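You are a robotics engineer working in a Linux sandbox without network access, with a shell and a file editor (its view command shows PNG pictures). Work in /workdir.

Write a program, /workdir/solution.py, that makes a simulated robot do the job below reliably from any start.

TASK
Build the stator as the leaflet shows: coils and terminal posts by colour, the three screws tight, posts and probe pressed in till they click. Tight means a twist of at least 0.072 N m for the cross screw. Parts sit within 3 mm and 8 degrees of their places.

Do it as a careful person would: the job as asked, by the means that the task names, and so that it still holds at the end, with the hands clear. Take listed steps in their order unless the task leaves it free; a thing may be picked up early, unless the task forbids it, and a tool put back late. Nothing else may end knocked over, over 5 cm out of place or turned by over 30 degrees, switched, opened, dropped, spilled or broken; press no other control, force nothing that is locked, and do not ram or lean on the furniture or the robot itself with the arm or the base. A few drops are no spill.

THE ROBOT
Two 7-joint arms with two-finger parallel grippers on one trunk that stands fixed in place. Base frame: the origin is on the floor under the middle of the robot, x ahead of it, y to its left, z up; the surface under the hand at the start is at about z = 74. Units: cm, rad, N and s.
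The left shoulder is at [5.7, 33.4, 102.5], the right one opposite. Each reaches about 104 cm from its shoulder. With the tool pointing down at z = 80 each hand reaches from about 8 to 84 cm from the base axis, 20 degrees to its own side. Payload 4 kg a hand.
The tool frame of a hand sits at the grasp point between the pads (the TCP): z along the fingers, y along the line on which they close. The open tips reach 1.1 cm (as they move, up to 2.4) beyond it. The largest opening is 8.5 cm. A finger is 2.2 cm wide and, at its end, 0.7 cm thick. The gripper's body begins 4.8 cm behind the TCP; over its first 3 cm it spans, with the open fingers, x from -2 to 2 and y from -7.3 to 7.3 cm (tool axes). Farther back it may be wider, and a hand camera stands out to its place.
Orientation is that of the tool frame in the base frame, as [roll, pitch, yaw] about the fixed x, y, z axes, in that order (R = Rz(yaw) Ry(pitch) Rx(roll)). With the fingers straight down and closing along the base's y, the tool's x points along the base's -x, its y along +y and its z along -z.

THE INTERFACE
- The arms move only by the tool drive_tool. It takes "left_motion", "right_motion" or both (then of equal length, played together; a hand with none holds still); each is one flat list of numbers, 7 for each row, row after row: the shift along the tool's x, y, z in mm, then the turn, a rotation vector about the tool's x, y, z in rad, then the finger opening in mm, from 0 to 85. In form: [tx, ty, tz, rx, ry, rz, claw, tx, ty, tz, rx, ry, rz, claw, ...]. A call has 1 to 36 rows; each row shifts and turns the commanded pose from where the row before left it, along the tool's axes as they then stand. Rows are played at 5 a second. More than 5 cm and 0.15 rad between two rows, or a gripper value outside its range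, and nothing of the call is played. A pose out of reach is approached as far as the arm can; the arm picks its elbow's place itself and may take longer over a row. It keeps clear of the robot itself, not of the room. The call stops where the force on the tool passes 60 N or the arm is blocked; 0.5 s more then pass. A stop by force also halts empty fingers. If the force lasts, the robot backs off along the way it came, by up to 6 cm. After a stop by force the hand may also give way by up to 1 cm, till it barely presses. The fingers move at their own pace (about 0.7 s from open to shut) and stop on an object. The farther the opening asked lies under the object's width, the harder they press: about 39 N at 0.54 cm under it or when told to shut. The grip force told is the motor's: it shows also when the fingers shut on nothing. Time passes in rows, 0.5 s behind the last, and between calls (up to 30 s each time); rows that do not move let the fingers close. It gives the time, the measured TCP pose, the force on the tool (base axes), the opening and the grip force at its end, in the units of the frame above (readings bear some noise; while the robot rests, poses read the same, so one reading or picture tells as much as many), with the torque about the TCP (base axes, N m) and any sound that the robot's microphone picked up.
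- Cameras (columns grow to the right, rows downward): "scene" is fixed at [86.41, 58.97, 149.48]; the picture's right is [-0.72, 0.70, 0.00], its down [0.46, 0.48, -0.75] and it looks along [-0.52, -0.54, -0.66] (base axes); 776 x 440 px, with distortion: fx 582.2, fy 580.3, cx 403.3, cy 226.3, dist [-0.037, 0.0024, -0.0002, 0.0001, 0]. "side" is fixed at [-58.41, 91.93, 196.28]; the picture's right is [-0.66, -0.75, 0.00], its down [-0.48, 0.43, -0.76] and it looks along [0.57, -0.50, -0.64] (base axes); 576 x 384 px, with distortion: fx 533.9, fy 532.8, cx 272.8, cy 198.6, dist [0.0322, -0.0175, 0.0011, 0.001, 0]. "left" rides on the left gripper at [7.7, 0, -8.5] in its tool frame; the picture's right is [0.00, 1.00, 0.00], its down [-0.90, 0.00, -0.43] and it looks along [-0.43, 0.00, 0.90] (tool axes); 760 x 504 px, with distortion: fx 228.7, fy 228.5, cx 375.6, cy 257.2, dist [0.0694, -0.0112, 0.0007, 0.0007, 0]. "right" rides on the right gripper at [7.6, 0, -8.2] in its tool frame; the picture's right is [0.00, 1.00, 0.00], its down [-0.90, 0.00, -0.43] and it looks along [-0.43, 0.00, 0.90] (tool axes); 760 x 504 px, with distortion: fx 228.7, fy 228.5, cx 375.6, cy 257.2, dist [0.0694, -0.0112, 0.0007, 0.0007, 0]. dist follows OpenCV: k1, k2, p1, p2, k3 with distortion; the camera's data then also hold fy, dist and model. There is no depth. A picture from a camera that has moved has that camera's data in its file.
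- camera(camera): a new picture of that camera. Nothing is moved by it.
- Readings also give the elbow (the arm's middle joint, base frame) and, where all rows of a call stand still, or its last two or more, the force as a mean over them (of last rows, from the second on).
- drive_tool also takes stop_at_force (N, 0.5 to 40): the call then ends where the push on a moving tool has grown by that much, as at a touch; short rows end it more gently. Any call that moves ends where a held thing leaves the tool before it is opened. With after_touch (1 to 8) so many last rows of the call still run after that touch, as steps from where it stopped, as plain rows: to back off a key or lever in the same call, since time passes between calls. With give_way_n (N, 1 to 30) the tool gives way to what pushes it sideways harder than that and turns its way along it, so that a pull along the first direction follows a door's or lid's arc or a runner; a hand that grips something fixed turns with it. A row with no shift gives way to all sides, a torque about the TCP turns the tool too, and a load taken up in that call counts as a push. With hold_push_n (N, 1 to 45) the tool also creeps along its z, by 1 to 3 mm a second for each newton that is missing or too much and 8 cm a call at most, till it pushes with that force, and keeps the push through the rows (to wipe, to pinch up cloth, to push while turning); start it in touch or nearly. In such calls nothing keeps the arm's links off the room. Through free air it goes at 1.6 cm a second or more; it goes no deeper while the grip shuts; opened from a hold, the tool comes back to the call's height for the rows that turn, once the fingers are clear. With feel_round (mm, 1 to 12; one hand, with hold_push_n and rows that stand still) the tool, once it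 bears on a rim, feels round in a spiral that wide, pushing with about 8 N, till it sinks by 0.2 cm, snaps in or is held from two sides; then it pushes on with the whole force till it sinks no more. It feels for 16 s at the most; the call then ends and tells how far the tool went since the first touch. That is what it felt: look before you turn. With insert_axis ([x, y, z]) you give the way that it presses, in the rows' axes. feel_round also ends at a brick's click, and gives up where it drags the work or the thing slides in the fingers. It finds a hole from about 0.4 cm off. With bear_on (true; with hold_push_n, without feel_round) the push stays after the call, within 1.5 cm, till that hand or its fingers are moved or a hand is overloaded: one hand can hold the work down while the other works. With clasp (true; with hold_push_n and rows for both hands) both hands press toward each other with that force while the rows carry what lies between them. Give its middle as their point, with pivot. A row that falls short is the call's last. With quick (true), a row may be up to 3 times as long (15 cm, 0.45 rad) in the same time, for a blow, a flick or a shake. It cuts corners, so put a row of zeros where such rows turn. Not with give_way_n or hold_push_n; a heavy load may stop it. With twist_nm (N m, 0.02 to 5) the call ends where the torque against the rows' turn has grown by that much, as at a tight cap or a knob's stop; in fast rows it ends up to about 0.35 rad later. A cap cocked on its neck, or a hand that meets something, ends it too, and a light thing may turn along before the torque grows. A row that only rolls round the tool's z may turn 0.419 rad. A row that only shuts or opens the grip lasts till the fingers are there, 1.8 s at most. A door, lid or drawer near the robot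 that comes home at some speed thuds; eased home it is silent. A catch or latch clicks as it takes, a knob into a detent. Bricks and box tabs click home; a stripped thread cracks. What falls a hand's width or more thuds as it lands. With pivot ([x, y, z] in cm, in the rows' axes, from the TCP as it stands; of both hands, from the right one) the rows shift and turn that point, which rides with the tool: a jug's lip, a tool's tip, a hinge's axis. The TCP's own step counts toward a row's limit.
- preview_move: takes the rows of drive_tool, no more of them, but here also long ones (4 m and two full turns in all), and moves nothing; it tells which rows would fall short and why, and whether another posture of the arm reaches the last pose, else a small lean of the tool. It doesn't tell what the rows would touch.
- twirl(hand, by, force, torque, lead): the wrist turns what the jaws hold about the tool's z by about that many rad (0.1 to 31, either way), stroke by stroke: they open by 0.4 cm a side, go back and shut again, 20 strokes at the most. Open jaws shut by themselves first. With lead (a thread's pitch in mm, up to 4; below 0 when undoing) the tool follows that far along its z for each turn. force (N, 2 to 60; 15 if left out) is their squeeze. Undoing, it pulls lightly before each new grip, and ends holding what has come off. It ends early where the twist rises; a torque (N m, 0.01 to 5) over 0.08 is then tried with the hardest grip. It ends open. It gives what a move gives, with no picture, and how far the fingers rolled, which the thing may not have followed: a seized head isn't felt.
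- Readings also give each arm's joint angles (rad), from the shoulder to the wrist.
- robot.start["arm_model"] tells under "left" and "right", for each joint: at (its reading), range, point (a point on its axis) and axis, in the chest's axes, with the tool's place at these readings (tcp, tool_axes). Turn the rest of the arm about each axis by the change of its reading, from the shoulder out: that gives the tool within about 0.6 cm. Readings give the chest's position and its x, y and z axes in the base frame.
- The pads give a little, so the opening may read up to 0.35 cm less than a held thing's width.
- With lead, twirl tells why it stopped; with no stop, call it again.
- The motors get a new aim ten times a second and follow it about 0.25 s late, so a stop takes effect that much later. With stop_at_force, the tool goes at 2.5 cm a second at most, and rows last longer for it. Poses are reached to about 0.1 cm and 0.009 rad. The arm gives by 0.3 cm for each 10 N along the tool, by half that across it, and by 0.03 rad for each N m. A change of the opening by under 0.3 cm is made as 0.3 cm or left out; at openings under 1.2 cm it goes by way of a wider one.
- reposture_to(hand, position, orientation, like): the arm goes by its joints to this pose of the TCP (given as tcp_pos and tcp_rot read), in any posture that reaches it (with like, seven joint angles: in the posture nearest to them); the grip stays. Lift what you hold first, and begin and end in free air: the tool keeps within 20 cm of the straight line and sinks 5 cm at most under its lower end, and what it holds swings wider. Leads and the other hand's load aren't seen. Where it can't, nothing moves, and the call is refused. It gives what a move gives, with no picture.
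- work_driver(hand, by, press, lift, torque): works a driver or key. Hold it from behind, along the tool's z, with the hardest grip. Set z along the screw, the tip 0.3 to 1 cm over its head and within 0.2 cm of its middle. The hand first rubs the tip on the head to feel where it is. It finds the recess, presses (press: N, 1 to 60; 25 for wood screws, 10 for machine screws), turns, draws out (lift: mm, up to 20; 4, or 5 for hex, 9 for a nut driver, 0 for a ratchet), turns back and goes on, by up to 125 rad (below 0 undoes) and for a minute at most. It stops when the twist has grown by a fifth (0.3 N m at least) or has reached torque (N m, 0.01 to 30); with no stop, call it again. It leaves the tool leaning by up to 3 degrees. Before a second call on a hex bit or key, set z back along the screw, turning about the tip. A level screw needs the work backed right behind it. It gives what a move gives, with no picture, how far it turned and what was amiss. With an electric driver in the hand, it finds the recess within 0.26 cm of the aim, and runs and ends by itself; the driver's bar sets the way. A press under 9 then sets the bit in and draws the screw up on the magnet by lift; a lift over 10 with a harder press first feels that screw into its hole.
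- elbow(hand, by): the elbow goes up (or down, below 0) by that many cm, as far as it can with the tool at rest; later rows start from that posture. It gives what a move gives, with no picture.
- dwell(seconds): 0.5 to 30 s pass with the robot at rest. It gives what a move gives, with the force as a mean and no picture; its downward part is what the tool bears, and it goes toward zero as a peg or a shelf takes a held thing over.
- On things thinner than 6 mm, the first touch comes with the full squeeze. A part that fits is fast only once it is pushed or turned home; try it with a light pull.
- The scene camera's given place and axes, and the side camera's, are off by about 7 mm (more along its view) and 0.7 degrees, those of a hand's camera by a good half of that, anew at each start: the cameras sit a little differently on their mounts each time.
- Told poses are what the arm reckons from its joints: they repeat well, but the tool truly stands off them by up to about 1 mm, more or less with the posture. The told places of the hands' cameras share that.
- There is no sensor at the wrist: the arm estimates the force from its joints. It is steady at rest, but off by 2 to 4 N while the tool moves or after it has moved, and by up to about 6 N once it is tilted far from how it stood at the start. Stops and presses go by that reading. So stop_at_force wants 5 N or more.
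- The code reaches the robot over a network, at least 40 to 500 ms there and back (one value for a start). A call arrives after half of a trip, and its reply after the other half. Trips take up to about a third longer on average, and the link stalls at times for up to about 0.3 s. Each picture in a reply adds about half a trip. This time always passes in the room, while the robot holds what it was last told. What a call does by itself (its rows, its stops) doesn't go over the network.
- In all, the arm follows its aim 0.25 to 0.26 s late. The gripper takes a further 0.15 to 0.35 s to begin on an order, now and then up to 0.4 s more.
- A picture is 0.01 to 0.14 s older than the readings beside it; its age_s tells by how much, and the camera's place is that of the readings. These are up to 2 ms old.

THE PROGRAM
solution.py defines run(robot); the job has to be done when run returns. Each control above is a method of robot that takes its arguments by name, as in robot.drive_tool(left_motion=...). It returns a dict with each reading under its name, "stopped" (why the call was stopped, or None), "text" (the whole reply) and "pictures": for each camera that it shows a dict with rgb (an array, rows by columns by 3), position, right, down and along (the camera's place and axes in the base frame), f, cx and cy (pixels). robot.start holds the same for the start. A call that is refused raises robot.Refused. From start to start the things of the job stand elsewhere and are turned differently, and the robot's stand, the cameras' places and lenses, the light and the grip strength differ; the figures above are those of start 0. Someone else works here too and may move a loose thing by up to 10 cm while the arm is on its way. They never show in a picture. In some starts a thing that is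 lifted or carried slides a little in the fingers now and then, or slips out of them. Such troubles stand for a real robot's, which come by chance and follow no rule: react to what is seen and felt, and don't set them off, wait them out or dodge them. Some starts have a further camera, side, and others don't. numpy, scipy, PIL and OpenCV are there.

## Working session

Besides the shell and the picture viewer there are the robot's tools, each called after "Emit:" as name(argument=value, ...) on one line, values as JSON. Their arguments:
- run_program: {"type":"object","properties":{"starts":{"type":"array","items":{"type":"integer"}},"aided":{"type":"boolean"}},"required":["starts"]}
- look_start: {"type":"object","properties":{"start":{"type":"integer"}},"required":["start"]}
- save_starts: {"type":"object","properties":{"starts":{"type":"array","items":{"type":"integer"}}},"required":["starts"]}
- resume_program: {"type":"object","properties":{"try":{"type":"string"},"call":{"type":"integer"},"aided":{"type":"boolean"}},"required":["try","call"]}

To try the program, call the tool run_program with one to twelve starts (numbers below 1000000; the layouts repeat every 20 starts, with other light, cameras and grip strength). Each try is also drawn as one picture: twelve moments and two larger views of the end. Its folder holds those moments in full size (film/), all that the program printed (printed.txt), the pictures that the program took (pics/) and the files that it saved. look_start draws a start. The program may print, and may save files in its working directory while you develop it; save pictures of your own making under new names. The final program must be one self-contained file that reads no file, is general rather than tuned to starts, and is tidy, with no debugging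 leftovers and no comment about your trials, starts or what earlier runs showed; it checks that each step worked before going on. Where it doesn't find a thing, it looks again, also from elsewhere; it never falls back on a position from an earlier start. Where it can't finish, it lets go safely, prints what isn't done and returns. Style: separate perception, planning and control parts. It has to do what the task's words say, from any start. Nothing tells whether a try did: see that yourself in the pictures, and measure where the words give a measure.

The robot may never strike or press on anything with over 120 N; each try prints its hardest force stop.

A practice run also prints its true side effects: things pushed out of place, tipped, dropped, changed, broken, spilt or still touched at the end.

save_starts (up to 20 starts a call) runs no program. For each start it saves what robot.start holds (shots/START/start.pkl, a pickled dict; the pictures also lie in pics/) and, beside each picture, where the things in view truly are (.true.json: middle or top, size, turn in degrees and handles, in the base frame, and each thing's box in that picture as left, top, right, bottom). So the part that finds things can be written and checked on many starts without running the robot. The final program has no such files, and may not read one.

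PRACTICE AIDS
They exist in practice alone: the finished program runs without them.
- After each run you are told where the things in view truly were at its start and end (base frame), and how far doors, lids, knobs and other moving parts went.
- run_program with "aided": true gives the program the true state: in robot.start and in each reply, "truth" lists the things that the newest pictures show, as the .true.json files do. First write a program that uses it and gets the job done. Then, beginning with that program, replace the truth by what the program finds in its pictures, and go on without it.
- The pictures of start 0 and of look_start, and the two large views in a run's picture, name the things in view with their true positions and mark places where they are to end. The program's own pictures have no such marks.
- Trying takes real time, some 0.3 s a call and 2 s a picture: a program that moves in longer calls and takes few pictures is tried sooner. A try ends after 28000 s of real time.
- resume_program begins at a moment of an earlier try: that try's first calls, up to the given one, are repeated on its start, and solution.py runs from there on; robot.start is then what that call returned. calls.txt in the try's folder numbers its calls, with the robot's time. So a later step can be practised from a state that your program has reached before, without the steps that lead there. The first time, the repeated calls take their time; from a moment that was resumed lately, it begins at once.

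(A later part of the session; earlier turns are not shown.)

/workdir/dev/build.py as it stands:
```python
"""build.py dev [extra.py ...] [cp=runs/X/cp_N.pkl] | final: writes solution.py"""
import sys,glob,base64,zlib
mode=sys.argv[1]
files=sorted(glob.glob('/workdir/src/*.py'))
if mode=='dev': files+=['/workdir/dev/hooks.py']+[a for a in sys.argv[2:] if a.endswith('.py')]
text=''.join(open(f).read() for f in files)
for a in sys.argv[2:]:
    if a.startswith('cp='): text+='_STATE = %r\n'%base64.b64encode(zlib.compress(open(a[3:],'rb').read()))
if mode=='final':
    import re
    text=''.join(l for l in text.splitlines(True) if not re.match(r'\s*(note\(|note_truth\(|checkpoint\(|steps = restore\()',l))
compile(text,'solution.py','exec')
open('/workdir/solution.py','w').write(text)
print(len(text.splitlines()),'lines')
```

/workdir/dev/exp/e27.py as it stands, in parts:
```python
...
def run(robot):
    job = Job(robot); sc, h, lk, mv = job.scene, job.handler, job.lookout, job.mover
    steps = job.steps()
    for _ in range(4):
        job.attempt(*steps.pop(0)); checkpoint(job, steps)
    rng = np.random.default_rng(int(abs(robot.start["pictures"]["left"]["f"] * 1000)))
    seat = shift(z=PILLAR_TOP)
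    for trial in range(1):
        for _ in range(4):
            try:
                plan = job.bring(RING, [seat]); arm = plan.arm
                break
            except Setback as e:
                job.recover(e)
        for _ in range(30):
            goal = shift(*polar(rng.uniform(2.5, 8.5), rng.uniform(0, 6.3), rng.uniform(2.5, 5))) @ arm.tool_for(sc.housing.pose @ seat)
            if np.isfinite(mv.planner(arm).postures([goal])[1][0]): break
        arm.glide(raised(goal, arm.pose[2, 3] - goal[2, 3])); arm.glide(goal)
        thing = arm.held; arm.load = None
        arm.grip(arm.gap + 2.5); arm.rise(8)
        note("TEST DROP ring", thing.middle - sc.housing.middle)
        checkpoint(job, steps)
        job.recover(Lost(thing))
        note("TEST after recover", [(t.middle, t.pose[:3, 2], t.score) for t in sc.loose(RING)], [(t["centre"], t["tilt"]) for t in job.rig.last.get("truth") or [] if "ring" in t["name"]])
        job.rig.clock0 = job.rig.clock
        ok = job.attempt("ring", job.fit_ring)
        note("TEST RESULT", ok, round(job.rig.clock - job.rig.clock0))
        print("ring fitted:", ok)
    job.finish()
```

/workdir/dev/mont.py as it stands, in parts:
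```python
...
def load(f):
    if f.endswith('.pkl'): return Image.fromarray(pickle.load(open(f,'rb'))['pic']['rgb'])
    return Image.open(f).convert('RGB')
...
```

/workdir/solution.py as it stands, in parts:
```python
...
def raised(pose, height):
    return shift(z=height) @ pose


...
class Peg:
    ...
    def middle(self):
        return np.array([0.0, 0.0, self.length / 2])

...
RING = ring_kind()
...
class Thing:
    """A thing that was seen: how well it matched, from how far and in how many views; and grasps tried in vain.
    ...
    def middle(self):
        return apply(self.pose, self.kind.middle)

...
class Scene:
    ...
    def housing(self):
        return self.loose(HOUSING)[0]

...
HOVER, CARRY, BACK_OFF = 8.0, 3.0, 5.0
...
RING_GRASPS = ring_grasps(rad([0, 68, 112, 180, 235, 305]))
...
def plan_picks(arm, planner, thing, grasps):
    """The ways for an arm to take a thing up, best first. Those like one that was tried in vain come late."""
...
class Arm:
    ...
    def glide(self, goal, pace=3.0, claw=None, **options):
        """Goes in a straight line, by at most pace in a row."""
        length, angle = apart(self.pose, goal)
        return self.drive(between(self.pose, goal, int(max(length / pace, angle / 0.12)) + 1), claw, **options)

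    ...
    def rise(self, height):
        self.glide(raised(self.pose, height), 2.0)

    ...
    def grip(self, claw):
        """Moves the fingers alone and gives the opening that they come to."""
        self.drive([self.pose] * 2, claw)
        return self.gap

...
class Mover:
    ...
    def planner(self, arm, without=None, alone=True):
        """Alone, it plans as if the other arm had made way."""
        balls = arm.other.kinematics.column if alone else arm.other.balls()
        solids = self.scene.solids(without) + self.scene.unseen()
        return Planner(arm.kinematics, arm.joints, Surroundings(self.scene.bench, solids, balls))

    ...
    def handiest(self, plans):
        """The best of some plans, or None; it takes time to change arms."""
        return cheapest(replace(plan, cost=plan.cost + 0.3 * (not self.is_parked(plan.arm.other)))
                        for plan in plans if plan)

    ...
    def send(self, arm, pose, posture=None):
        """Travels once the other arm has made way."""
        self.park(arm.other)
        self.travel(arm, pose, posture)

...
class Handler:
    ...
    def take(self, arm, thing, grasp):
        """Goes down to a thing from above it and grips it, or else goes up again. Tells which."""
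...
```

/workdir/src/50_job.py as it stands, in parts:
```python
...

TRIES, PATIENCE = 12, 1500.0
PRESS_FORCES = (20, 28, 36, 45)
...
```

```bash
cd /workdir; for s in 212 213 214 215 216 217; do echo "== $s"; sed -n '/TEST DROP/,$p' runs/068_start$s/log.txt | cut -c1-260 | grep -v "CHECKPOINT"; done
```

```text
== 212
[185 t=416 v33] TEST DROP ring [1.71 4.18 9.41]
[188 t=419 v34] searched ring [54.    0.   74.03] [(array([51.29,  7.49, 79.08]), np.float64(0.68))]
[190 t=421 v35] TEST after recover [(array([51.29,  7.49, 79.08]), array([0.16, 0.84, 0.51]), np.float64(0.6846177681648278))] [([51.5, 7.7, 80.3], 59)]
[194 t=428 v36] pick ring left [51.34  7.43 79.18] 0.88 [ 0.15  0.01  1.88 -0.11] 0
[194 t=428 v36]    TAKE ring at [51.34  7.43 79.18] z [0.15 0.84 0.52] perched True | tool at [55.93  8.03 80.95] z [-0.15 -0.39 -0.91] open 3.8 [([51.5, 7.7, 80.3], 59)]
[200 t=438 v36] gripped True 0.12 1.83 [ 0.8  1.9 -2.2]
[206 t=449 v36]    drive_tool: stopped in row 9 (left hand): the force on the tool changed by as much as was asked | 
[206 t=449 v36] put down 0.43 [49.97 22.94 74.46]
[212 t=457 v37] pick ring left [50.02 22.32 74.  ] 0.91 [0.07 0.17 1.88 0.  ] 0
[212 t=457 v37]    TAKE ring at [50.02 22.32 74.  ] z [0. 0. 1.] perched False | tool at [54.23 23.05 76.56] z [ 0.  0. -1.] open 3.0 [([50.1, 21.4, 74.9], 0)]
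[215 t=463 v37] gripped True -0.03 1.88 [ 1.5 -1.8 -1.6]
[219 t=469 v38] in hand ring 0.78 [-0.08 -0.04 -0.01] [-0.24 -0.17 -0.22]
[219 t=469 v38]    truth connection ring [-0.2  -0.75  0.85] tilt 0
[219 t=469 v38] housing [50.31  2.59 74.04] None
[223 t=476 v38]    drive_tool: stopped in row 5 (left hand): the force on the tool changed by as much as was asked | 
[223 t=476 v38] lowered [-0.01  0.02  1.02] [ 1.8 -1.   2. ]
[225 t=478 v39] in hand ring 0.78 [ 0.01  0.   -0.01] [-0.09  0.04 -0.05]
[225 t=478 v39]    truth connection ring [-0.13 -0.81  0.9 ] tilt 1
[225 t=478 v39] housing [50.34  2.57 74.03] None
[229 t=485 v39]    drive_tool: stopped in row 6 (left hand): the force on the tool changed by as much as was asked | 
[229 t=485 v39] lowered [ 0.05 -0.07  0.96] [ 1.8 -0.9  0. ]
[231 t=486 v40] in hand ring 0.79 [-0.   -0.   -0.03] [-0.59  0.35  0.  ]
[231 t=486 v40]    truth connection ring [-0.2  -0.77  0.94] tilt 1
[231 t=486 v40] housing [50.36  2.57 74.03] None
[234 t=493 v40]    drive_tool: stopped in row 9 (left hand): the force on the tool changed by as much as was asked | 
[234 t=493 v40] lowered [ 0.06 -0.01  0.92] [ 1.  -0.9 -1.9]
[236 t=495 v41] in hand ring 0.79 [-0.   -0.   -0.03] [-0.    0.4  -0.02]
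[236 t=495 v41]    truth connection ring [-0.18 -0.87  0.96] tilt 1
[236 t=495 v41] housing [50.33  2.56 74.01] None
[240 t=502 v41]    drive_tool: stopped in row 7 (left hand): the force on the tool changed by as much as was asked | 
[240 t=502 v41] lowered [-0.11 -0.02  0.99] [ 1.5 -0.1  0.2]
[242 t=503 v42] in hand ring 0.77 [ 0. -0.  0.] [-0.01  0.1  -0.01]
[242 t=503 v42]    truth connection ring [-0.18 -0.84  0.96] tilt 0
[242 t=503 v42] housing [50.34  2.55 74.  ] None
[246 t=512 v42] lowered [ 0.07 -0.03  0.05] [0.  0.  3.6]
[249 t=515 v43] seated 0.84 [-0.06  0.   -0.05] [-0.12 -0.25  0.27]
[249 t=515 v43]    truth connection ring [-0.24 -0.9   0.95] tilt 0
[249 t=515 v43] TEST RESULT True 94
== 213
[194 t=429 v33] TEST DROP ring [1.69 4.14 9.42]
[197 t=434 v34] searched ring [26.   14.   74.05] [(array([32.13,  9.3 , 78.6 ]), np.float64(0.89))]
[199 t=438 v35] TEST after recover [(array([32.13,  9.3 , 78.6 ]), array([0.37, 0.66, 0.66]), np.float64(0.8937543805499909))] [([32.3, 10.6, 78.6], 49)]
[202 t=447 v36] pick ring right [32.11  9.35 78.59] 0.9 [ 0.05  0.01  1.88 -0.17] 0
[202 t=447 v36]    TAKE ring at [32.11  9.35 78.59] z [0.36 0.66 0.66] perched True | tool at [37.01  9.11 79.36] z [-0.38 -0.12 -0.92] open 3.8 [([32.3, 10.6, 78.6], 49)]
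[206 t=455 v36] gripped True -0.05 1.89 [1.5 0.  1.6]
[213 t=468 v36]    drive_tool: stopped in row 9 (right hand): the force on the tool changed by as much as was asked | 
[213 t=468 v36] put down 0.53 [31.94 27.03 74.57]
[219 t=477 v37] pick ring right [32.4  26.79 74.06] 0.93 [0.81 0.12 1.88 0.  ] 0
[219 t=477 v37]    TAKE ring at [32.4  26.79 74.06] z [0. 0. 1.] perched False | tool at [35.43 23.77 76.62] z [ 0.  0. -1.] open 3.0 [([31.6, 27.1, 74.9], 0)]
[222 t=484 v37] gripped True 0.04 1.89 [-1.2  0.5  0.1]
[226 t=494 v38] in hand ring 0.8 [ 0.02  0.03 -0.14] [-0.64 -0.28  0.12]
[226 t=494 v38]    truth connection ring [0.14 0.82 0.8 ] tilt 0
[226 t=494 v38] housing [29.39  4.22 74.11] None
[230 t=503 v38]    drive_tool: stopped in row 13 (right hand): the force on the tool changed by as much as was asked | 
[230 t=503 v38] lowered [-0.04  0.02 -0.  ] [0.1 0.6 0.2]
[233 t=506 v39] seated 0.84 [ 0.06  0.01 -0.06] [-0.11 -0.18  0.28]
[233 t=506 v39]    truth connection ring [0.1  0.74 0.89] tilt 0
[233 t=506 v39] TEST RESULT True 68
== 214
[183 t=476 v33] TEST DROP ring [1.78 4.18 9.36]
[186 t=479 v34] searched ring [40.    0.   74.01] [(array([36.32,  0.2 , 78.78]), np.float64(0.92))]
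[188 t=483 v35] TEST after recover [(array([36.32,  0.2 , 78.78]), array([0.01, 0.71, 0.7 ]), np.float64(0.9160837235629908))] [([36.9, 1.4, 78.9], 46)]
[191 t=494 v36] pick ring left [36.28  0.2  78.77] 0.84 [ 0.05  0.01  1.88 -0.73] 0
[191 t=494 v36]    TAKE ring at [36.28  0.2  78.77] z [0.01 0.72 0.69] perched True | tool at [40.75  1.35 80.59] z [-0.12 -0.2  -0.97] open 3.8 [([36.9, 1.4, 78.9], 46)]
[196 t=504 v36] gripped True -0.01 1.92 [-1.2  0.7  1.5]
[200 t=515 v36]    drive_tool: stopped in row 8 (left hand): the force on the tool changed by as much as was asked | 
[200 t=515 v36] put down 0.51 [32.03 20.97 74.52]
[206 t=525 v37] pick ring left [32.29 20.48 74.02] 0.92 [0.26 0.12 1.88 0.  ] 0
[206 t=525 v37]    TAKE ring at [32.29 20.48 74.02] z [0. 0. 1.] perched False | tool at [36.53 20.98 76.57] z [ 0.  0. -1.] open 3.0 [([32.4, 21.4, 74.9], 0)]
[211 t=535 v37] gripped True 0.07 1.89 [-1.7  2.4  1.1]
[215 t=545 v38] in hand ring 0.77 [-0.03  0.03  0.  ] [0.1  0.07 0.09]
[215 t=545 v38]    truth connection ring [0.69 0.53 0.88] tilt 0
[215 t=545 v38] housing [35.24 -6.09 74.03] None
[219 t=555 v38]    drive_tool: stopped in row 13 (left hand): the force on the tool changed by as much as was asked | 
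[219 t=555 v38] lowered [0.01 0.02 0.01] [1.7 1.2 1.6]
[222 t=559 v39] seated 0.75 [ 0.05  0.1  -0.04] [0.7  0.22 0.05]
[222 t=559 v39]    truth connection ring [0.74 0.54 0.93] tilt 0
[222 t=559 v39] TEST RESULT True 76
== 215
[180 t=419 v33] TEST DROP ring [1.72 4.07 9.35]
[183 t=422 v34] searched ring [54.    0.   74.01] [(array([48.3 ,  7.28, 78.75]), np.float64(0.7))]
[185 t=426 v35] TEST after recover [(array([48.3 ,  7.28, 78.75]), array([0.02, 0.72, 0.69]), np.float64(0.6962287097835458))] [([47.6, 7.8, 79.7], 47)]
[188 t=435 v36] pick ring left [48.38  7.27 78.79] 0.93 [ 0.08  0.    1.88 -0.71] 0
[188 t=435 v36]    TAKE ring at [48.38  7.27 78.79] z [0.02 0.72 0.69] perched True | tool at [43.97  8.56 80.66] z [ 0.1  -0.21 -0.97] open 3.8 [([47.6, 7.8, 79.7], 47)]
[192 t=443 v36] gripped True -0.03 1.87 [ 2.4  1.1 -1.8]
[199 t=463 v36]    drive_tool: stopped in row 9 (left hand): the force on the tool changed by as much as was asked | 
[199 t=463 v36] put down 0.49 [ 34.06 -15.03  74.5 ]
[205 t=474 v37] pick ring left [ 34.12 -14.41  74.01] 0.95 [0.7  0.14 1.88 0.  ] 0
[205 t=474 v37]    TAKE ring at [ 34.12 -14.41  74.01] z [0. 0. 1.] perched False | tool at [ 36.44 -10.83  76.57] z [ 0.  0. -1.] open 3.0 [([35.0, -14.0, 74.9], 0)]
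[209 t=482 v37] gripped True 0.03 1.87 [-0.4  0.  -1.7]
[214 t=495 v38] in hand ring 0.88 [-0.02  0.01 -0.06] [ 0.1  -0.4  -0.12]
[214 t=495 v38]    truth connection ring [-0.77  0.33  0.85] tilt 0
[214 t=495 v38] housing [48.15  1.74 74.03] None
[216 t=502 v38]    drive_tool: stopped in row 13 (left hand): the force on the tool changed by as much as was asked | 
[216 t=502 v38] lowered [ 0.04 -0.    0.04] [ 0.  -0.2 -2.1]
[219 t=506 v39] seated 0.87 [ 0.05 -0.    0.01] [-0.2  -0.05  0.04]
[219 t=506 v39]    truth connection ring [-0.73  0.35  0.92] tilt 0
[219 t=506 v39] TEST RESULT True 80
== 216
[253 t=602 v45] TEST DROP ring [1.79 4.22 9.4 ]
[256 t=606 v46] searched ring [68.    0.   74.04] [(array([68.34,  1.78, 79.04]), np.float64(0.92))]
[258 t=612 v47] TEST after recover [(array([68.34,  1.78, 79.04]), array([0.1 , 0.73, 0.68]), np.float64(0.9208482670739264))] [([67.8, 2.2, 80.2], 47)]
[261 t=624 v48] pick ring left [68.46  1.81 79.12] 0.87 [ 0.14  0.01  1.88 -0.21] 0
[261 t=624 v48]    TAKE ring at [68.46  1.81 79.12] z [0.1  0.72 0.68] perched True | tool at [64.41  4.57 79.86] z [ 0.25 -0.3  -0.92] open 3.8 [([67.8, 2.2, 80.2], 47)]
[265 t=632 v48] gripped True -0.0 1.88 [-0.2 -0.1  0.7]
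[270 t=646 v48]    drive_tool: stopped in row 9 (left hand): the force on the tool changed by as much as was asked | 
[270 t=646 v48] put down 0.52 [53.99 11.05 74.56]
[276 t=655 v49] pick ring left [53.65 10.63 74.04] 0.89 [0.29 0.1  1.88 0.  ] 0
[276 t=655 v49]    TAKE ring at [53.65 10.63 74.04] z [0. 0. 1.] perched False | tool at [49.46 11.42 76.59] z [ 0.  0. -1.] open 3.0 [([52.8, 10.3, 74.9], 0)]
[281 t=664 v49] gripped True -0.0 1.88 [-0.6 -3.2  0.7]
[286 t=672 v50] in hand ring 0.87 [ 0.02  0.03 -0.01] [0.21 0.54 0.07]
[286 t=672 v50]    truth connection ring [-0.9  -0.32  0.99] tilt 0
[286 t=672 v50] housing [67.65 -3.05 74.03] None
[290 t=682 v50]    drive_tool: stopped in row 13 (left hand): the force on the tool changed by as much as was asked | 
[290 t=682 v50] lowered [-0.01  0.02  0.05] [ 0.3 -4.2  0.9]
[293 t=685 v51] seated 0.84 [-0.01  0.09  0.01] [-0.04  0.57 -0.47]
[293 t=685 v51]    truth connection ring [-0.78 -0.31  0.94] tilt 0
[293 t=685 v51] TEST RESULT True 73
== 217
[235 t=500 v41] TEST DROP ring [1.78 4.27 9.37]
[238 t=503 v42] searched ring [54.    0.   74.05] []
[240 t=511 v43] searched ring [54.   14.   74.05] [(array([58.35,  6.36, 79.13]), np.float64(0.92))]
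[242 t=514 v44] TEST after recover [(array([58.35,  6.36, 79.13]), array([0.22, 0.83, 0.52]), np.float64(0.9215956442798952))] [([58.5, 6.8, 80.3], 59)]
[246 t=522 v45] pick ring left [58.27  6.33 79.15] 0.93 [ 0.08  0.    1.88 -0.12] 0
[246 t=522 v45]    TAKE ring at [58.27  6.33 79.15] z [0.22 0.83 0.52] perched True | tool at [62.95  6.62 80.78] z [-0.2  -0.37 -0.91] open 3.8 [([58.5, 6.8, 80.3], 59)]
[252 t=532 v45] gripped True 0.02 1.92 [0.7 1.1 1.6]
[259 t=544 v45]    drive_tool: stopped in row 9 (left hand): the force on the tool changed by as much as was asked | 
[259 t=544 v45] put down 0.46 [41.96 17.03 74.52]
[265 t=552 v46] pick ring left [42.11 16.31 74.03] 0.9 [0.06 0.16 1.88 0.  ] 0
[265 t=552 v46]    TAKE ring at [42.11 16.31 74.03] z [0. 0. 1.] perched False | tool at [46.33 17.   76.58] z [ 0.  0. -1.] open 3.0 [([42.2, 15.6, 74.9], 0)]
[269 t=560 v46] gripped True 0.01 1.89 [ 0.6 -1.6  1.3]
[274 t=570 v47] in hand ring 0.84 [-0.01  0.05 -0.03] [-0.85  0.23  0.94]
[274 t=570 v47]    truth connection ring [-0.24 -0.82  0.9 ] tilt 0
[274 t=570 v47] housing [56.92  1.55 74.03] None
[277 t=578 v47] lowered [ 0.06 -0.02  0.  ] [-0.6  0.4  5.4]
[280 t=581 v48] seated 0.85 [ 0.   -0.03 -0.  ] [-0.13 -0.22  0.22]
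[280 t=581 v48]    truth connection ring [-0.3  -0.71  0.95] tilt 0
[280 t=581 v48] TEST RESULT True 67
```

```bash
cd /workdir; python - <<'EOF'
s=open('dev/exp/e27.py').read()
s=s.replace('''int(abs(robot.start["pictures"]["left"]["f"] * 1000))''','''int(abs(sc.housing.middle[0] * 1000))''')
s=s.replace('''    for trial in range(1):
        for _ in range(4):
''','''    for trial in range(6):
        if sc.ring:
            sc.fitted.remove(sc.ring)
            t = Thing(RING, sc.housing.pose @ seat)
            plan = mv.handiest(p for a in job.rig.arms for p in plan_picks(a, mv.planner(a, sc.housing), t, RING_GRASPS)[:1]); arm = plan.arm
            arm.grip(plan.grasp.opening); mv.send(arm, raised(t.pose @ plan.grasp.tool, HOVER), plan.first)
            if not h.take(arm, t, plan.grasp): break
            try: arm.rise(HOVER)
            except Lost: break
        for _ in range(4 * (trial == 0)):
''')
s=s.replace('''rng.uniform(2.5, 8.5), rng.uniform(0, 6.3), rng.uniform(2.5, 5)''','''[1.0, 7, 2.5, 9.5, 5.5, 12][trial] + rng.uniform(-.5, .5), rng.uniform(0, 6.3), rng.uniform(2.5, 6)''')
s=s.replace('''        arm.glide(raised(goal, arm.pose[2, 3] - goal[2, 3])); arm.glide(goal)
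        thing = arm.held; arm.load = None
''','''        thing = Thing(RING, goal @ arm.load.pose); arm.load = None
        arm.glide(raised(goal, arm.pose[2, 3] - goal[2, 3])); arm.glide(goal)
''')
s=s.replace('''        print("ring fitted:", ok)
''','''        print("ring fitted:", ok)
        if not ok: break
''')
open('dev/exp/e28.py','w').write(s)
EOF
python dev/build.py dev dev/exp/e28.py; sed -i 's/TRIES, PATIENCE = 12, 1500.0/TRIES, PATIENCE = 12, 300.0/' solution.py; tail -42 solution.py
```

```text
3381 lines
        note("   TAKE ring at", thing.middle, "z", thing.pose[:3, 2], "perched", self.scene.is_perched(thing), "| tool at", tool[:3, 3], "z", tool[:3, 2], "open", round(grasp.opening, 1), [(t["centre"], t["tilt"]) for t in ts])
    return _take(self, arm, thing, grasp)
Handler.take = _take_noted

def run(robot):
    job = Job(robot); sc, h, lk, mv = job.scene, job.handler, job.lookout, job.mover
    steps = job.steps()
    for _ in range(4):
        job.attempt(*steps.pop(0)); checkpoint(job, steps)
    rng = np.random.default_rng(int(abs(sc.housing.middle[0] * 1000)))
    seat = shift(z=PILLAR_TOP)
    for trial in range(6):
        if sc.ring:
            sc.fitted.remove(sc.ring)
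            t = Thing(RING, sc.housing.pose @ seat)
            plan = mv.handiest(p for a in job.rig.arms for p in plan_picks(a, mv.planner(a, sc.housing), t, RING_GRASPS)[:1]); arm = plan.arm
            arm.grip(plan.grasp.opening); mv.send(arm, raised(t.pose @ plan.grasp.tool, HOVER), plan.first)
            if not h.take(arm, t, plan.grasp): break
            try: arm.rise(HOVER)
            except Lost: break
        for _ in range(4 * (trial == 0)):
            try:
                plan = job.bring(RING, [seat]); arm = plan.arm
                break
            except Setback as e:
                job.recover(e)
        for _ in range(30):
            goal = shift(*polar([1.0, 7, 2.5, 9.5, 5.5, 12][trial] + rng.uniform(-.5, .5), rng.uniform(0, 6.3), rng.uniform(2.5, 6))) @ arm.tool_for(sc.housing.pose @ seat)
            if np.isfinite(mv.planner(arm).postures([goal])[1][0]): break
        thing = Thing(RING, goal @ arm.load.pose); arm.load = None
        arm.glide(raised(goal, arm.pose[2, 3] - goal[2, 3])); arm.glide(goal)
        arm.grip(arm.gap + 2.5); arm.rise(8)
        note("TEST DROP ring", thing.middle - sc.housing.middle)
        checkpoint(job, steps)
        job.recover(Lost(thing))
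        note("TEST after recover", [(t.middle, t.pose[:3, 2], t.score) for t in sc.loose(RING)], [(t["centre"], t["tilt"]) for t in job.rig.last.get("truth") or [] if "ring" in t["name"]])
        job.rig.clock0 = job.rig.clock
        ok = job.attempt("ring", job.fit_ring)
        note("TEST RESULT", ok, round(job.rig.clock - job.rig.clock0))
        print("ring fitted:", ok)
        if not ok: break
    job.finish()
```

Emit:
run_program(starts=[218,219,220], aided=true)

```text
start 218: the program ran to its end; ended at 1181 s after 574 calls; force stops 0; side effects: none; picture: runs/069_start218/film.png
truly, at the start (base frame, cm): stator housing middle [57.5, -9.9, 77.3], turned 175.0 degrees; red stator coil middle [43.2, -4.3, 77.1], turned 62.0 degrees; yellow stator coil middle [67.4, 14.2, 77.1], turned 33.0 degrees; blue stator coil middle [54.9, 28.0, 77.1], turned -65.0 degrees; red stator coil middle [57.5, 19.5, 77.1], turned -134.0 degrees; yellow stator coil middle [63.5, 3.6, 77.1], turned -67.0 degrees; blue stator coil middle [43.0, 5.3, 77.1], turned -28.0 degrees; connection ring middle [38.0, -29.9, 74.9], turned -71.0 degrees; cross screw middle [70.8, -13.9, 74.3], turned -48.0 degrees; cross screw middle [58.1, -32.4, 74.3], turned -112.0 degrees; cross screw middle [69.2, -29.1, 74.3], turned -39.0 degrees; red terminal post middle [73.2, -45.5, 74.7], turned 41.0 degrees; yellow terminal post middle [71.5, -50.5, 74.7], turned -109.0 degrees; blue terminal post middle [57.4, -37.0, 74.7], turned -163.0 degrees; temperature probe middle [67.2, -58.9, 74.7], turned -89.0 degrees; cross screwdriver middle [46.4, -46.2, 75.5], turned -8.0 degrees
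truly, at the end (base frame, cm): stator housing middle [57.5, -9.9, 77.3], turned 175.0 degrees; red stator coil middle [60.7, -10.2, 78.4], turned -5.0 degrees; yellow stator coil middle [59.4, -7.2, 78.4], turned 55.0 degrees; blue stator coil middle [58.9, -12.8, 78.4], turned -66.0 degrees; red stator coil middle [54.3, -9.6, 78.4], turned 177.0 degrees; yellow stator coil middle [55.6, -12.6, 78.4], turned -125.0 degrees; blue stator coil middle [56.1, -7.0, 78.4], turned 117.0 degrees; connection ring middle [57.6, -9.1, 81.5], turned 175.0 degrees; cross screw middle [70.8, -13.9, 74.3], turned -48.0 degrees; cross screw middle [58.1, -32.4, 74.3], turned -112.0 degrees; cross screw middle [69.2, -29.1, 74.3], turned -39.0 degrees; red terminal post middle [73.2, -45.5, 74.7], turned 41.0 degrees; yellow terminal post middle [71.5, -50.5, 74.7], turned -109.0 degrees; blue terminal post middle [57.4, -37.0, 74.7], turned -163.0 degrees; temperature probe middle [67.2, -58.9, 74.7], turned -89.0 degrees; cross screwdriver middle [46.4, -46.2, 75.5], turned -8.0 degrees
blue coils: the blue coil has got away
ring fitted: True
ring: the ring has got away
ring: the ring has got away
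ring fitted: True
ring fitted: True
ring: the ring won't go into its place
ring fitted: True
ring fitted: True
ring fitted: True

start 219: the program ran to its end; ended at 567 s after 296 calls; force stops 0; side effects: none; picture: runs/069_start219/film.png
truly, at the start (base frame, cm): stator housing middle [62.7, 6.9, 77.3], turned -101.0 degrees; red stator coil middle [43.9, 12.2, 77.1], turned -130.0 degrees; yellow stator coil middle [66.0, 23.2, 77.1], turned 44.0 degrees; blue stator coil middle [53.9, 28.6, 77.1], turned 21.0 degrees; red stator coil middle [55.8, 37.9, 77.1], turned -9.0 degrees; yellow stator coil middle [54.0, 18.9, 77.1], turned -105.0 degrees; blue stator coil middle [45.4, 27.6, 77.1], turned 109.0 degrees; connection ring middle [44.0, -17.3, 74.9], turned 69.0 degrees; cross screw middle [52.4, -4.5, 74.3], turned -5.0 degrees; cross screw middle [57.3, -12.2, 74.3], turned -172.0 degrees; cross screw middle [70.6, -11.7, 74.3], turned 72.0 degrees; red terminal post middle [76.0, -14.9, 74.7], turned 173.0 degrees; yellow terminal post middle [81.0, -22.2, 74.7], turned -74.0 degrees; blue terminal post middle [67.8, -20.0, 74.7], turned -87.0 degrees; temperature probe middle [68.3, -36.3, 74.7], turned -51.0 degrees; cross screwdriver middle [45.4, -35.4, 75.5], turned 18.0 degrees
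truly, at the end (base frame, cm): stator housing middle [62.7, 6.9, 77.3], turned -101.0 degrees; red stator coil middle [62.0, 3.8, 78.4], turned -101.0 degrees; yellow stator coil middle [65.1, 4.8, 78.4], turned -40.0 degrees; blue stator coil middle [65.7, 8.0, 78.4], turned 21.0 degrees; red stator coil middle [63.2, 10.1, 78.4], turned 83.0 degrees; yellow stator coil middle [60.1, 9.0, 78.4], turned 140.0 degrees; blue stator coil middle [59.6, 5.8, 78.4], turned -161.0 degrees; connection ring middle [61.4, 7.0, 82.4], turned -100.0 degrees; cross screw middle [52.4, -4.5, 74.3], turned -5.0 degrees; cross screw middle [57.3, -12.2, 74.3], turned -172.0 degrees; cross screw middle [70.6, -11.7, 74.3], turned 72.0 degrees; red terminal post middle [76.0, -14.9, 74.7], turned 173.0 degrees; yellow terminal post middle [81.0, -22.2, 74.7], turned -74.0 degrees; blue terminal post middle [67.8, -20.0, 74.7], turned -87.0 degrees; temperature probe middle [68.3, -36.3, 74.7], turned -51.0 degrees; cross screwdriver middle [45.4, -35.4, 75.5], turned 18.0 degrees
yellow coils: the yellow coil has got away
ring fitted: True
ring fitted: True

start 220: the program ran to its end; ended at 1020 s after 485 calls; force stops 0; side effects: none; picture: runs/069_start220/film.png
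truly, at the start (base frame, cm): stator housing middle [41.1, 1.2, 77.3], turned -26.0 degrees; red stator coil middle [33.6, 17.3, 77.1], turned 15.0 degrees; yellow stator coil middle [57.7, 25.6, 77.1], turned -81.0 degrees; blue stator coil middle [33.5, 44.4, 77.1], turned 132.0 degrees; red stator coil middle [48.4, 30.8, 77.1], turned 9.0 degrees; yellow stator coil middle [42.5, 20.5, 77.1], turned -7.0 degrees; blue stator coil middle [33.8, 27.3, 77.1], turned 22.0 degrees; connection ring middle [32.1, -24.6, 74.9], turned -97.0 degrees; cross screw middle [39.9, -12.3, 74.3], turned 153.0 degrees; cross screw middle [61.2, -3.8, 74.3], turned -24.0 degrees; cross screw middle [59.2, -7.5, 74.4], turned 104.0 degrees; red terminal post middle [53.0, -31.6, 76.1], turned -90.0 degrees; yellow terminal post middle [53.0, -35.2, 76.1], turned -90.0 degrees; blue terminal post middle [56.1, -16.5, 74.7], turned 87.0 degrees; temperature probe middle [57.9, -25.8, 74.7], turned 16.0 degrees; leaflet middle [77.1, -10.8, 87.3], turned -82.0 degrees
truly, at the end (base frame, cm): stator housing middle [41.1, 1.2, 77.3], turned -26.0 degrees; red stator coil middle [38.2, 2.6, 78.4], turned 156.0 degrees; yellow stator coil middle [38.4, -0.6, 78.4], turned -147.0 degrees; blue stator coil middle [40.9, 4.5, 78.4], turned 95.0 degrees; red stator coil middle [43.9, -0.2, 78.4], turned -26.0 degrees; yellow stator coil middle [43.8, 3.0, 78.4], turned 35.0 degrees; blue stator coil middle [41.3, -2.0, 78.4], turned -87.0 degrees; connection ring middle [40.6, 0.4, 81.5], turned -26.0 degrees; cross screw middle [39.1, -11.1, 74.3], turned 13.0 degrees; cross screw middle [61.2, -3.8, 74.3], turned -24.0 degrees; cross screw middle [59.2, -7.5, 74.4], turned 104.0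 degrees; red terminal post middle [53.0, -31.6, 76.1], turned -90.0 degrees; yellow terminal post middle [53.0, -35.2, 76.1], turned -90.0 degrees; blue terminal post middle [56.1, -16.5, 74.7], turned 87.0 degrees; temperature probe middle [57.9, -25.8, 74.7], turned 16.0 degrees; cross screwdriver middle [35.6, -41.2, 75.5], turned -16.0 degrees
ring fitted: True
ring fitted: True
ring fitted: True
ring: the ring has got away
ring fitted: True
ring fitted: True
ring fitted: True
```

```bash
cd /workdir; echo "== 219"; sed -n '/TEST DROP/,$p' runs/069_start219/log.txt | cut -c1-250 | grep -v "CHECKPOINT"; for s in 218 220; do echo "== $s"; sed -n '/TEST DROP/,$p' runs/069_start$s/log.txt | grep -E "TEST|SETBACK|LOST|gripped|seated|NOT THERE|lowered" | cut -c1-220; done
```

```text
== 219
[202 t=425 v36] TEST DROP ring [-0.61  1.05 11.34]
[205 t=428 v37] searched ring [68.   14.   73.98] [(array([61.65,  8.06, 81.49]), np.float64(0.93))]
[207 t=431 v38] TEST after recover [(array([61.65,  8.06, 81.49]), array([ 0.01, -0.  ,  1.  ]), np.float64(0.9323046716383566))] [([60.9, 8.3, 82.4], 0)]
[210 t=437 v39] pick ring left [61.63  8.11 81.53] 0.94 [ 0.07  0.01  1.88 -1.88] 0
[210 t=437 v39]    TAKE ring at [61.63  8.11 81.53] z [-0. -0.  1.] perched True | tool at [59.68  4.31 84.08] z [ 0.  0. -1.] open 3.8 [([60.9, 8.3, 82.4], 0)]
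[214 t=444 v39] gripped True -0.04 1.88 [ 0.3 -1.7  0.9]
[221 t=458 v39]    drive_tool: stopped in row 12 (left hand): the force on the tool changed by as much as was asked | 
[221 t=458 v39] put down 0.07 [45.97  7.01 74.07]
[227 t=464 v40] pick ring left [45.89  6.93 74.01] 0.92 [0.17 0.02 1.88 0.  ] 0
[227 t=464 v40]    TAKE ring at [45.89  6.93 74.01] z [0. 0. 1.] perched False | tool at [47.97 10.66 76.56] z [ 0.  0. -1.] open 3.0 [([45.3, 7.4, 74.9], 0)]
[232 t=472 v40] gripped True 0.04 1.88 [-0.1 -1.1  1.4]
[237 t=480 v41] in hand ring 0.9 [-0.06  0.06 -0.15] [-0.21 -0.2  -0.81]
[237 t=480 v41]    truth connection ring [-0.79  0.32  0.93] tilt 0
[237 t=480 v41] housing [62.57  6.8  74.02] None
[241 t=488 v41]    drive_tool: stopped in row 12 (left hand): the force on the tool changed by as much as was asked | 
[241 t=488 v41] lowered [-0.01 -0.01 -0.04] [ 0.2 -1.9  2.8]
[244 t=491 v42] seated 0.85 [ 0.01 -0.07 -0.04] [-0.24  0.21 -0.07]
[244 t=491 v42]    truth connection ring [-0.77  0.29  0.94] tilt 0
[244 t=491 v42] TEST RESULT True 60
[246 t=494 v42]    TAKE ring at [62.57  6.81 80.56] z [0. 0. 1.] perched True | tool at [63.35 11.01 83.11] z [ 0.  0. -1.] open 3.0 [([61.8, 7.1, 81.5], 0)]
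[249 t=499 v42] gripped True 0.02 1.88 [ 0.  -0.7  1.2]
[254 t=506 v42] TEST DROP ring [2.96 6.38 9.45]
[257 t=508 v43] searched ring [68.   14.   73.98] [(array([62.63, 18.57, 74.01]), np.float64(0.77))]
[259 t=511 v44] TEST after recover [(array([62.63, 18.57, 74.01]), array([0., 0., 1.]), np.float64(0.7727703070024466))] [([62.2, 18.6, 75.7], 7)]
[262 t=515 v45] pick ring left [65.84 21.44 74.03] 0.97 [4.15 0.05 1.88 0.  ] 0
[265 t=518 v46] pick ring left [67.44 22.9  74.  ] 0.97 [2.15 0.01 1.88 0.  ] 1
[268 t=523 v47] pick ring left [67.4  22.93 74.  ] 0.88 [0.05 0.   1.88 0.  ] 2
[268 t=523 v47]    TAKE ring at [67.4  22.93 74.  ] z [0. 0. 1.] perched False | tool at [63.88 20.51 76.56] z [ 0.  0. -1.] open 3.0 [([66.7, 23.0, 74.9], 0)]
[272 t=531 v47] gripped True 0.03 1.88 [ 0.1 -1.6  0. ]
[276 t=535 v48] in hand ring 0.63 [-0.04  0.08 -0.01] [-0.18  0.14  0.31]
[276 t=535 v48]    truth connection ring [-0.73  0.13  0.92] tilt 1
[276 t=535 v48] housing [62.47  6.83 74.03] None
[278 t=541 v48]    drive_tool: stopped in row 7 (left hand): the force on the tool changed by as much as was asked | 
[278 t=541 v48] lowered [0.07 0.01 1.01] [-0.9 -1.   1.6]
[280 t=542 v49] in hand ring 0.7 [0.02 0.04 0.04] [-0.27  0.21 -4.24]
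[280 t=542 v49]    truth connection ring [-0.78  0.2   0.9 ] tilt 1
[280 t=542 v49] housing [62.48  6.84 74.06] None
[284 t=550 v49]    drive_tool: stopped in row 12 (left hand): the force on the tool changed by as much as was asked | 
[284 t=550 v49] lowered [-0.04 -0.   -0.03] [-0.9 -1.5  0.3]
[287 t=553 v50] seated 0.82 [-0.07 -0.   -0.03] [-0.   -0.08  0.06]
[287 t=553 v50]    truth connection ring [-0.72  0.28  0.93] tilt 0
[287 t=553 v50] TEST RESULT True 42
[289 t=555 v50]    TAKE ring at [62.52  6.82 80.57] z [0. 0. 1.] perched True | tool at [58.63  5.05 83.12] z [ 0.  0. -1.] open 3.0 [([61.8, 7.1, 81.5], 0)]
[294 t=562 v50] gripped True -0.08 1.92 [ 1.5  0.  -0.4]
[295 t=562 v50]    LOST in drive_tool ring [62.5   6.75 87.64] [0.96, 1.96] | stopped in row 5 (left hand): the held thing left the tool; the commanded pose is now the measured one | 
== 218
[221 t=510 v38] TEST DROP ring [0.4  0.89 9.97]
[228 t=520 v41] TEST after recover [(array([62.05, -7.82, 79.06]), array([0.66, 0.32, 0.68]), np.float64(0.8794518314912767))] [([62.6, -6.6, 79.4], 47)]
[237 t=536 v42] gripped True -0.01 1.89 [2.1 0.7 1.6]
[255 t=569 v43] gripped True 0.09 1.89 [ 1.8 -1.2  0.4]
[261 t=589 v44] lowered [-0.01  0.03  0.01] [0.5 0.6 2.7]
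[264 t=592 v45] seated 0.87 [-0.02 -0.03 -0.02] [ 0.09 -0.28 -0.24]
[264 t=592 v45] TEST RESULT True 72
[271 t=603 v45] gripped True 0.07 1.89 [1.9 1.4 2.3]
[276 t=611 v45] TEST DROP ring [-6.19  4.19 11.21]
[281 t=617 v47] TEST after recover [(array([49.72, -6.66, 77.41]), array([-0.51,  0.43,  0.74]), np.float64(0.9359363453719257))] [([49.5, -5.4, 77.8], 42)]
[288 t=636 v48] gripped True -0.0 1.89 [1.2 0.4 0.3]
[303 t=666 v49] gripped True 0.04 1.89 [1.1 1.1 1.4]
[305 t=667 v49]    LOST in reposture_to ring [45.9  12.96 77.05] [3.87, 0.8] | stopped (right hand): the held thing left the tool; the commanded pose is now the measured one | 
[305 t=667 v49] SETBACK ring the ring has got away
[316 t=689 v52] gripped True 0.02 1.89 [2.7 0.8 0.5]
[319 t=693 v52]    LOST in reposture_to ring [52.02  3.82 82.07] [3.87, 0.8] | stopped (right hand): the held thing left the tool; the commanded pose is now the measured one | 
[319 t=693 v52] SETBACK ring the ring has got away
[331 t=714 v55] gripped True -0.0 1.89 [ 0.9 -0.2  0.8]
[338 t=729 v56] lowered [0.   0.01 0.01] [ 1.7 -0.2  0.9]
[341 t=732 v57] seated 0.88 [-0.06  0.   -0.03] [ 0.05 -0.36 -0.16]
[341 t=732 v57] TEST RESULT True 114
[348 t=743 v57] gripped True -0.04 1.84 [ 3.2 -1.4  1.2]
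[353 t=751 v57] TEST DROP ring [-1.39 -2.6   9.27]
[358 t=757 v59] TEST after recover [(array([ 57.12, -14.93,  79.09]), array([-0.07, -0.86,  0.51]), np.float64(0.7880553903956433))] [([56.8, -15.3, 80.4], 60)]
[366 t=774 v60] gripped True 0.05 1.84 [ 3.5 -1.5  0.7]
[385 t=816 v61] gripped True 0.01 1.89 [ 1.3 -1.2  0.3]
[392 t=840 v62] lowered [0.02 0.   0.02] [ 0.7 -1.3  1.2]
[395 t=843 v63] seated 0.86 [ 0.    0.01 -0.06] [-0.07 -0.15  0.54]
[395 t=843 v63] TEST RESULT True 86
[400 t=852 v63] gripped True 0.04 1.89 [3.1 0.6 1.5]
[405 t=860 v63] TEST DROP ring [-9.44 -2.71  9.04]
[410 t=865 v65] TEST after recover [(array([ 45.8 , -14.77,  74.03]), array([0., 0., 1.]), np.float64(0.728836729694551))] [([45.6, -13.8, 75.6], 8)]
[416 t=878 v66] gripped True -0.01 1.89 [ 2.2 -0.7  2.2]
[425 t=896 v67] lowered [0.05 0.04 0.57] [ 1.8 -1.1  1.8]
[429 t=904 v68] lowered [0.08 0.04 0.98] [1.  1.2 0.5]
[434 t=913 v69] lowered [0.03 0.05 1.04] [ 1.9 -0.3  2.7]
[440 t=923 v70] lowered [0.02 0.04 0.65] [2.2 0.2 1.9]
[445 t=932 v71] lowered [-0.04 -0.05  0.93] [0.8 0.3 1.9]
[450 t=941 v72] lowered [ 0.05 -0.08  0.63] [ 1.6 -1.5  0.8]
[456 t=951 v73] lowered [-0.03  0.03  0.63] [ 0.9 -0.1  1.2]
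[457 t=952 v73] SETBACK ring the ring won't go into its place
[458 t=954 v73] SETBACK in recovery there is no room for the ring
[459 t=955 v73] SETBACK in recovery there is no room for the ring
[477 t=992 v76] gripped True -0.08 1.89 [ 3.4 -2.3 -0.6]
[484 t=1007 v77] lowered [0.01 0.   0.02] [2.  0.1 1.4]
[487 t=1010 v78] seated 0.84 [-0.01 -0.04  0.02] [-0.34 -0.1  -0.01]
[487 t=1010 v78] TEST RESULT True 144
[492 t=1019 v78] gripped True -0.0 1.89 [ 2.2 -0.8  0.8]
[497 t=1027 v78] TEST DROP ring [-0.66 -5.72  9.95]
[502 t=1033 v80] TEST after recover [(array([ 57.27, -15.48,  78.41]), array([-0.06, -0.86,  0.5 ]), np.float64(0.7205829716106109))] [([57.4, -15.9, 79.7], 60)]
[510 t=1052 v81] gripped True 0.05 1.92 [ 1.6 -1.1  3.5]
[527 t=1092 v82] gripped True -0.02 1.89 [ 3.1 -1.3  1.5]
[535 t=1112 v83] lowered [0.04 0.   0.03] [ 1.1 -1.1  2.8]
[538 t=1115 v84] seated 0.84 [-0.01 -0.04  0.02] [-0.26 -0.14 -0.03]
[538 t=1115 v84] TEST RESULT True 82
[543 t=1124 v84] gripped True -0.0 1.89 [ 3.4 -1.2  2. ]
[548 t=1133 v84] TEST DROP ring [ 3.9  10.93  9.06]
[553 t=1140 v86] TEST after recover [(array([60.8 ,  1.72, 74.07]), array([0., 0., 1.]), np.float64(0.7732340082863074))] [([61.2, 2.6, 75.6], 7)]
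[561 t=1155 v87] gripped True -0.06 1.95 [ 2.5 -0.6  2.5]
[570 t=1173 v88] lowered [-0.01  0.    0.06] [ 1.9 -0.4  2.9]
[573 t=1176 v89] seated 0.84 [-0.02  0.04  0.04] [-0.23 -0.3  -0.15]
[573 t=1176 v89] TEST RESULT True 36
== 220
[181 t=409 v33] TEST DROP ring [ 0.14  0.85 11.47]
[188 t=422 v36] TEST after recover [(array([43.2 ,  5.84, 79.04]), array([0.38, 0.77, 0.51]), np.float64(0.922202609193886))] [([43.3, 6.2, 80.4], 59)]
[198 t=442 v37] gripped True 0.01 1.93 [0.3 1.3 0.6]
[212 t=476 v38] gripped True -0.0 1.88 [-0.9  2.5 -0.1]
[218 t=497 v39] lowered [-0.03 -0.01  0.05] [1.3 0.9 0.8]
[221 t=500 v40] seated 0.87 [-0.08 -0.01 -0.04] [ 0.14 -0.21 -0.01]
[221 t=500 v40] TEST RESULT True 78
[226 t=509 v40] gripped True -0.0 1.88 [1.  1.  1.2]
[231 t=517 v40] TEST DROP ring [ 1.    6.62 10.84]
[240 t=538 v44] TEST after recover [(array([40.36,  7.41, 78.56]), array([-0.08,  0.68,  0.73]), np.float64(0.6971244135852737))] [([40.3, 7.3, 79.9], 44)]
[247 t=553 v45] gripped True -0.04 1.88 [-0.5  2.4  0.3]
[261 t=580 v46] gripped True 0.0 1.88 [0.5 1.5 0.3]
[267 t=595 v47] lowered [ 0.04 -0.   -0.02] [ 1.9  2.3 -0.2]
[270 t=598 v48] seated 0.78 [ 0.01  0.02 -0.01] [-0.07  0.05  0.08]
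[270 t=598 v48] TEST RESULT True 60
[277 t=610 v48] gripped True -0.0 1.88 [-1.5  1.4  0.4]
[282 t=617 v48] TEST DROP ring [-2.35  0.77  9.11]
[295 t=656 v54] TEST after recover [(array([36.31,  1.03, 79.15]), array([-0.74, -0.02,  0.67]), np.float64(0.9204742355000757))] [([35.4, 0.3, 79.5], 48)]
[304 t=676 v55] gripped True 0.01 1.88 [0.5 1.6 3.4]
[323 t=711 v56] gripped True -0.05 1.93 [1.  1.4 1.1]
[330 t=733 v57] lowered [ 0.02  0.01 -0.01] [-1.8  1.5  4.9]
[333 t=736 v58] seated 0.8 [-0.03  0.04  0.01] [-0.11  0.18 -0.01]
[333 t=736 v58] TEST RESULT True 81
[339 t=747 v58] gripped True -0.02 1.88 [-0.6  1.6  0.4]
[344 t=755 v58] TEST DROP ring [-2.8  -8.69  9.78]
[349 t=761 v60] TEST after recover [(array([ 37.29, -10.17,  74.04]), array([0., 0., 1.]), np.float64(0.7316215892093245))] [([36.9, -11.0, 75.6], 7)]
[356 t=775 v61] gripped True 0.01 1.96 [-0.4  0.4  1.3]
[357 t=775 v61]    LOST in drive_tool ring [ 37.44 -10.23  77.03] [0.84, 1.99] | stopped in row 2 (left hand): the held thing left the tool; the commanded pose is now the measured one | 
[357 t=775 v61] SETBACK ring the ring has got away
[369 t=795 v64] gripped True 0.01 1.96 [0.  0.3 1.1]
[378 t=811 v65] lowered [ 0.04 -0.05  0.07] [-1.9  0.9  1. ]
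[381 t=814 v66] seated 0.81 [0.   0.01 0.04] [-0.12  0.16 -0.3 ]
[381 t=814 v66] TEST RESULT True 53
[388 t=826 v66] gripped True -0.04 1.93 [-0.9  1.2  0.1]
[393 t=834 v66] TEST DROP ring [ 4.97 -3.07 10.5 ]
[398 t=840 v68] TEST after recover [(array([46.34, -3.51, 77.92]), array([ 0.47, -0.6 ,  0.65]), np.float64(0.9105161481142992))] [([46.4, -4.8, 78.2], 49)]
[407 t=858 v69] gripped True 0.08 1.88 [0.  1.3 1.7]
[425 t=893 v70] gripped True -0.01 1.88 [-1.6  1.2  1.4]
[431 t=915 v71] lowered [ 0.06  0.   -0.01] [-0.3  1.5  1.6]
[434 t=918 v72] seated 0.8 [-0.01  0.05 -0.01] [-0.16  0.11  0.01]
[434 t=918 v72] TEST RESULT True 78
[441 t=930 v72] gripped True 0.02 1.88 [-0.9  1.1  2.1]
[446 t=938 v72] TEST DROP ring [ 5.62 10.14  9.12]
[451 t=944 v74] TEST after recover [(array([46.72, 11.07, 75.75]), array([0.12, 0.32, 0.94]), np.float64(0.691425184531987))] [([46.6, 10.6, 76.9], 20)]
[458 t=962 v75] gripped True 0.0 1.93 [-1.2 -0.2  0.9]
[473 t=992 v76] gripped True -0.05 1.88 [ 0.9 -0.4  2.6]
[481 t=1012 v77] lowered [-0.03 -0.   -0.01] [-0.4  0.9  2. ]
[484 t=1015 v78] seated 0.8 [-0.05 -0.04  0.  ] [-0.03  0.13 -0.03]
[484 t=1015 v78] TEST RESULT True 71
```

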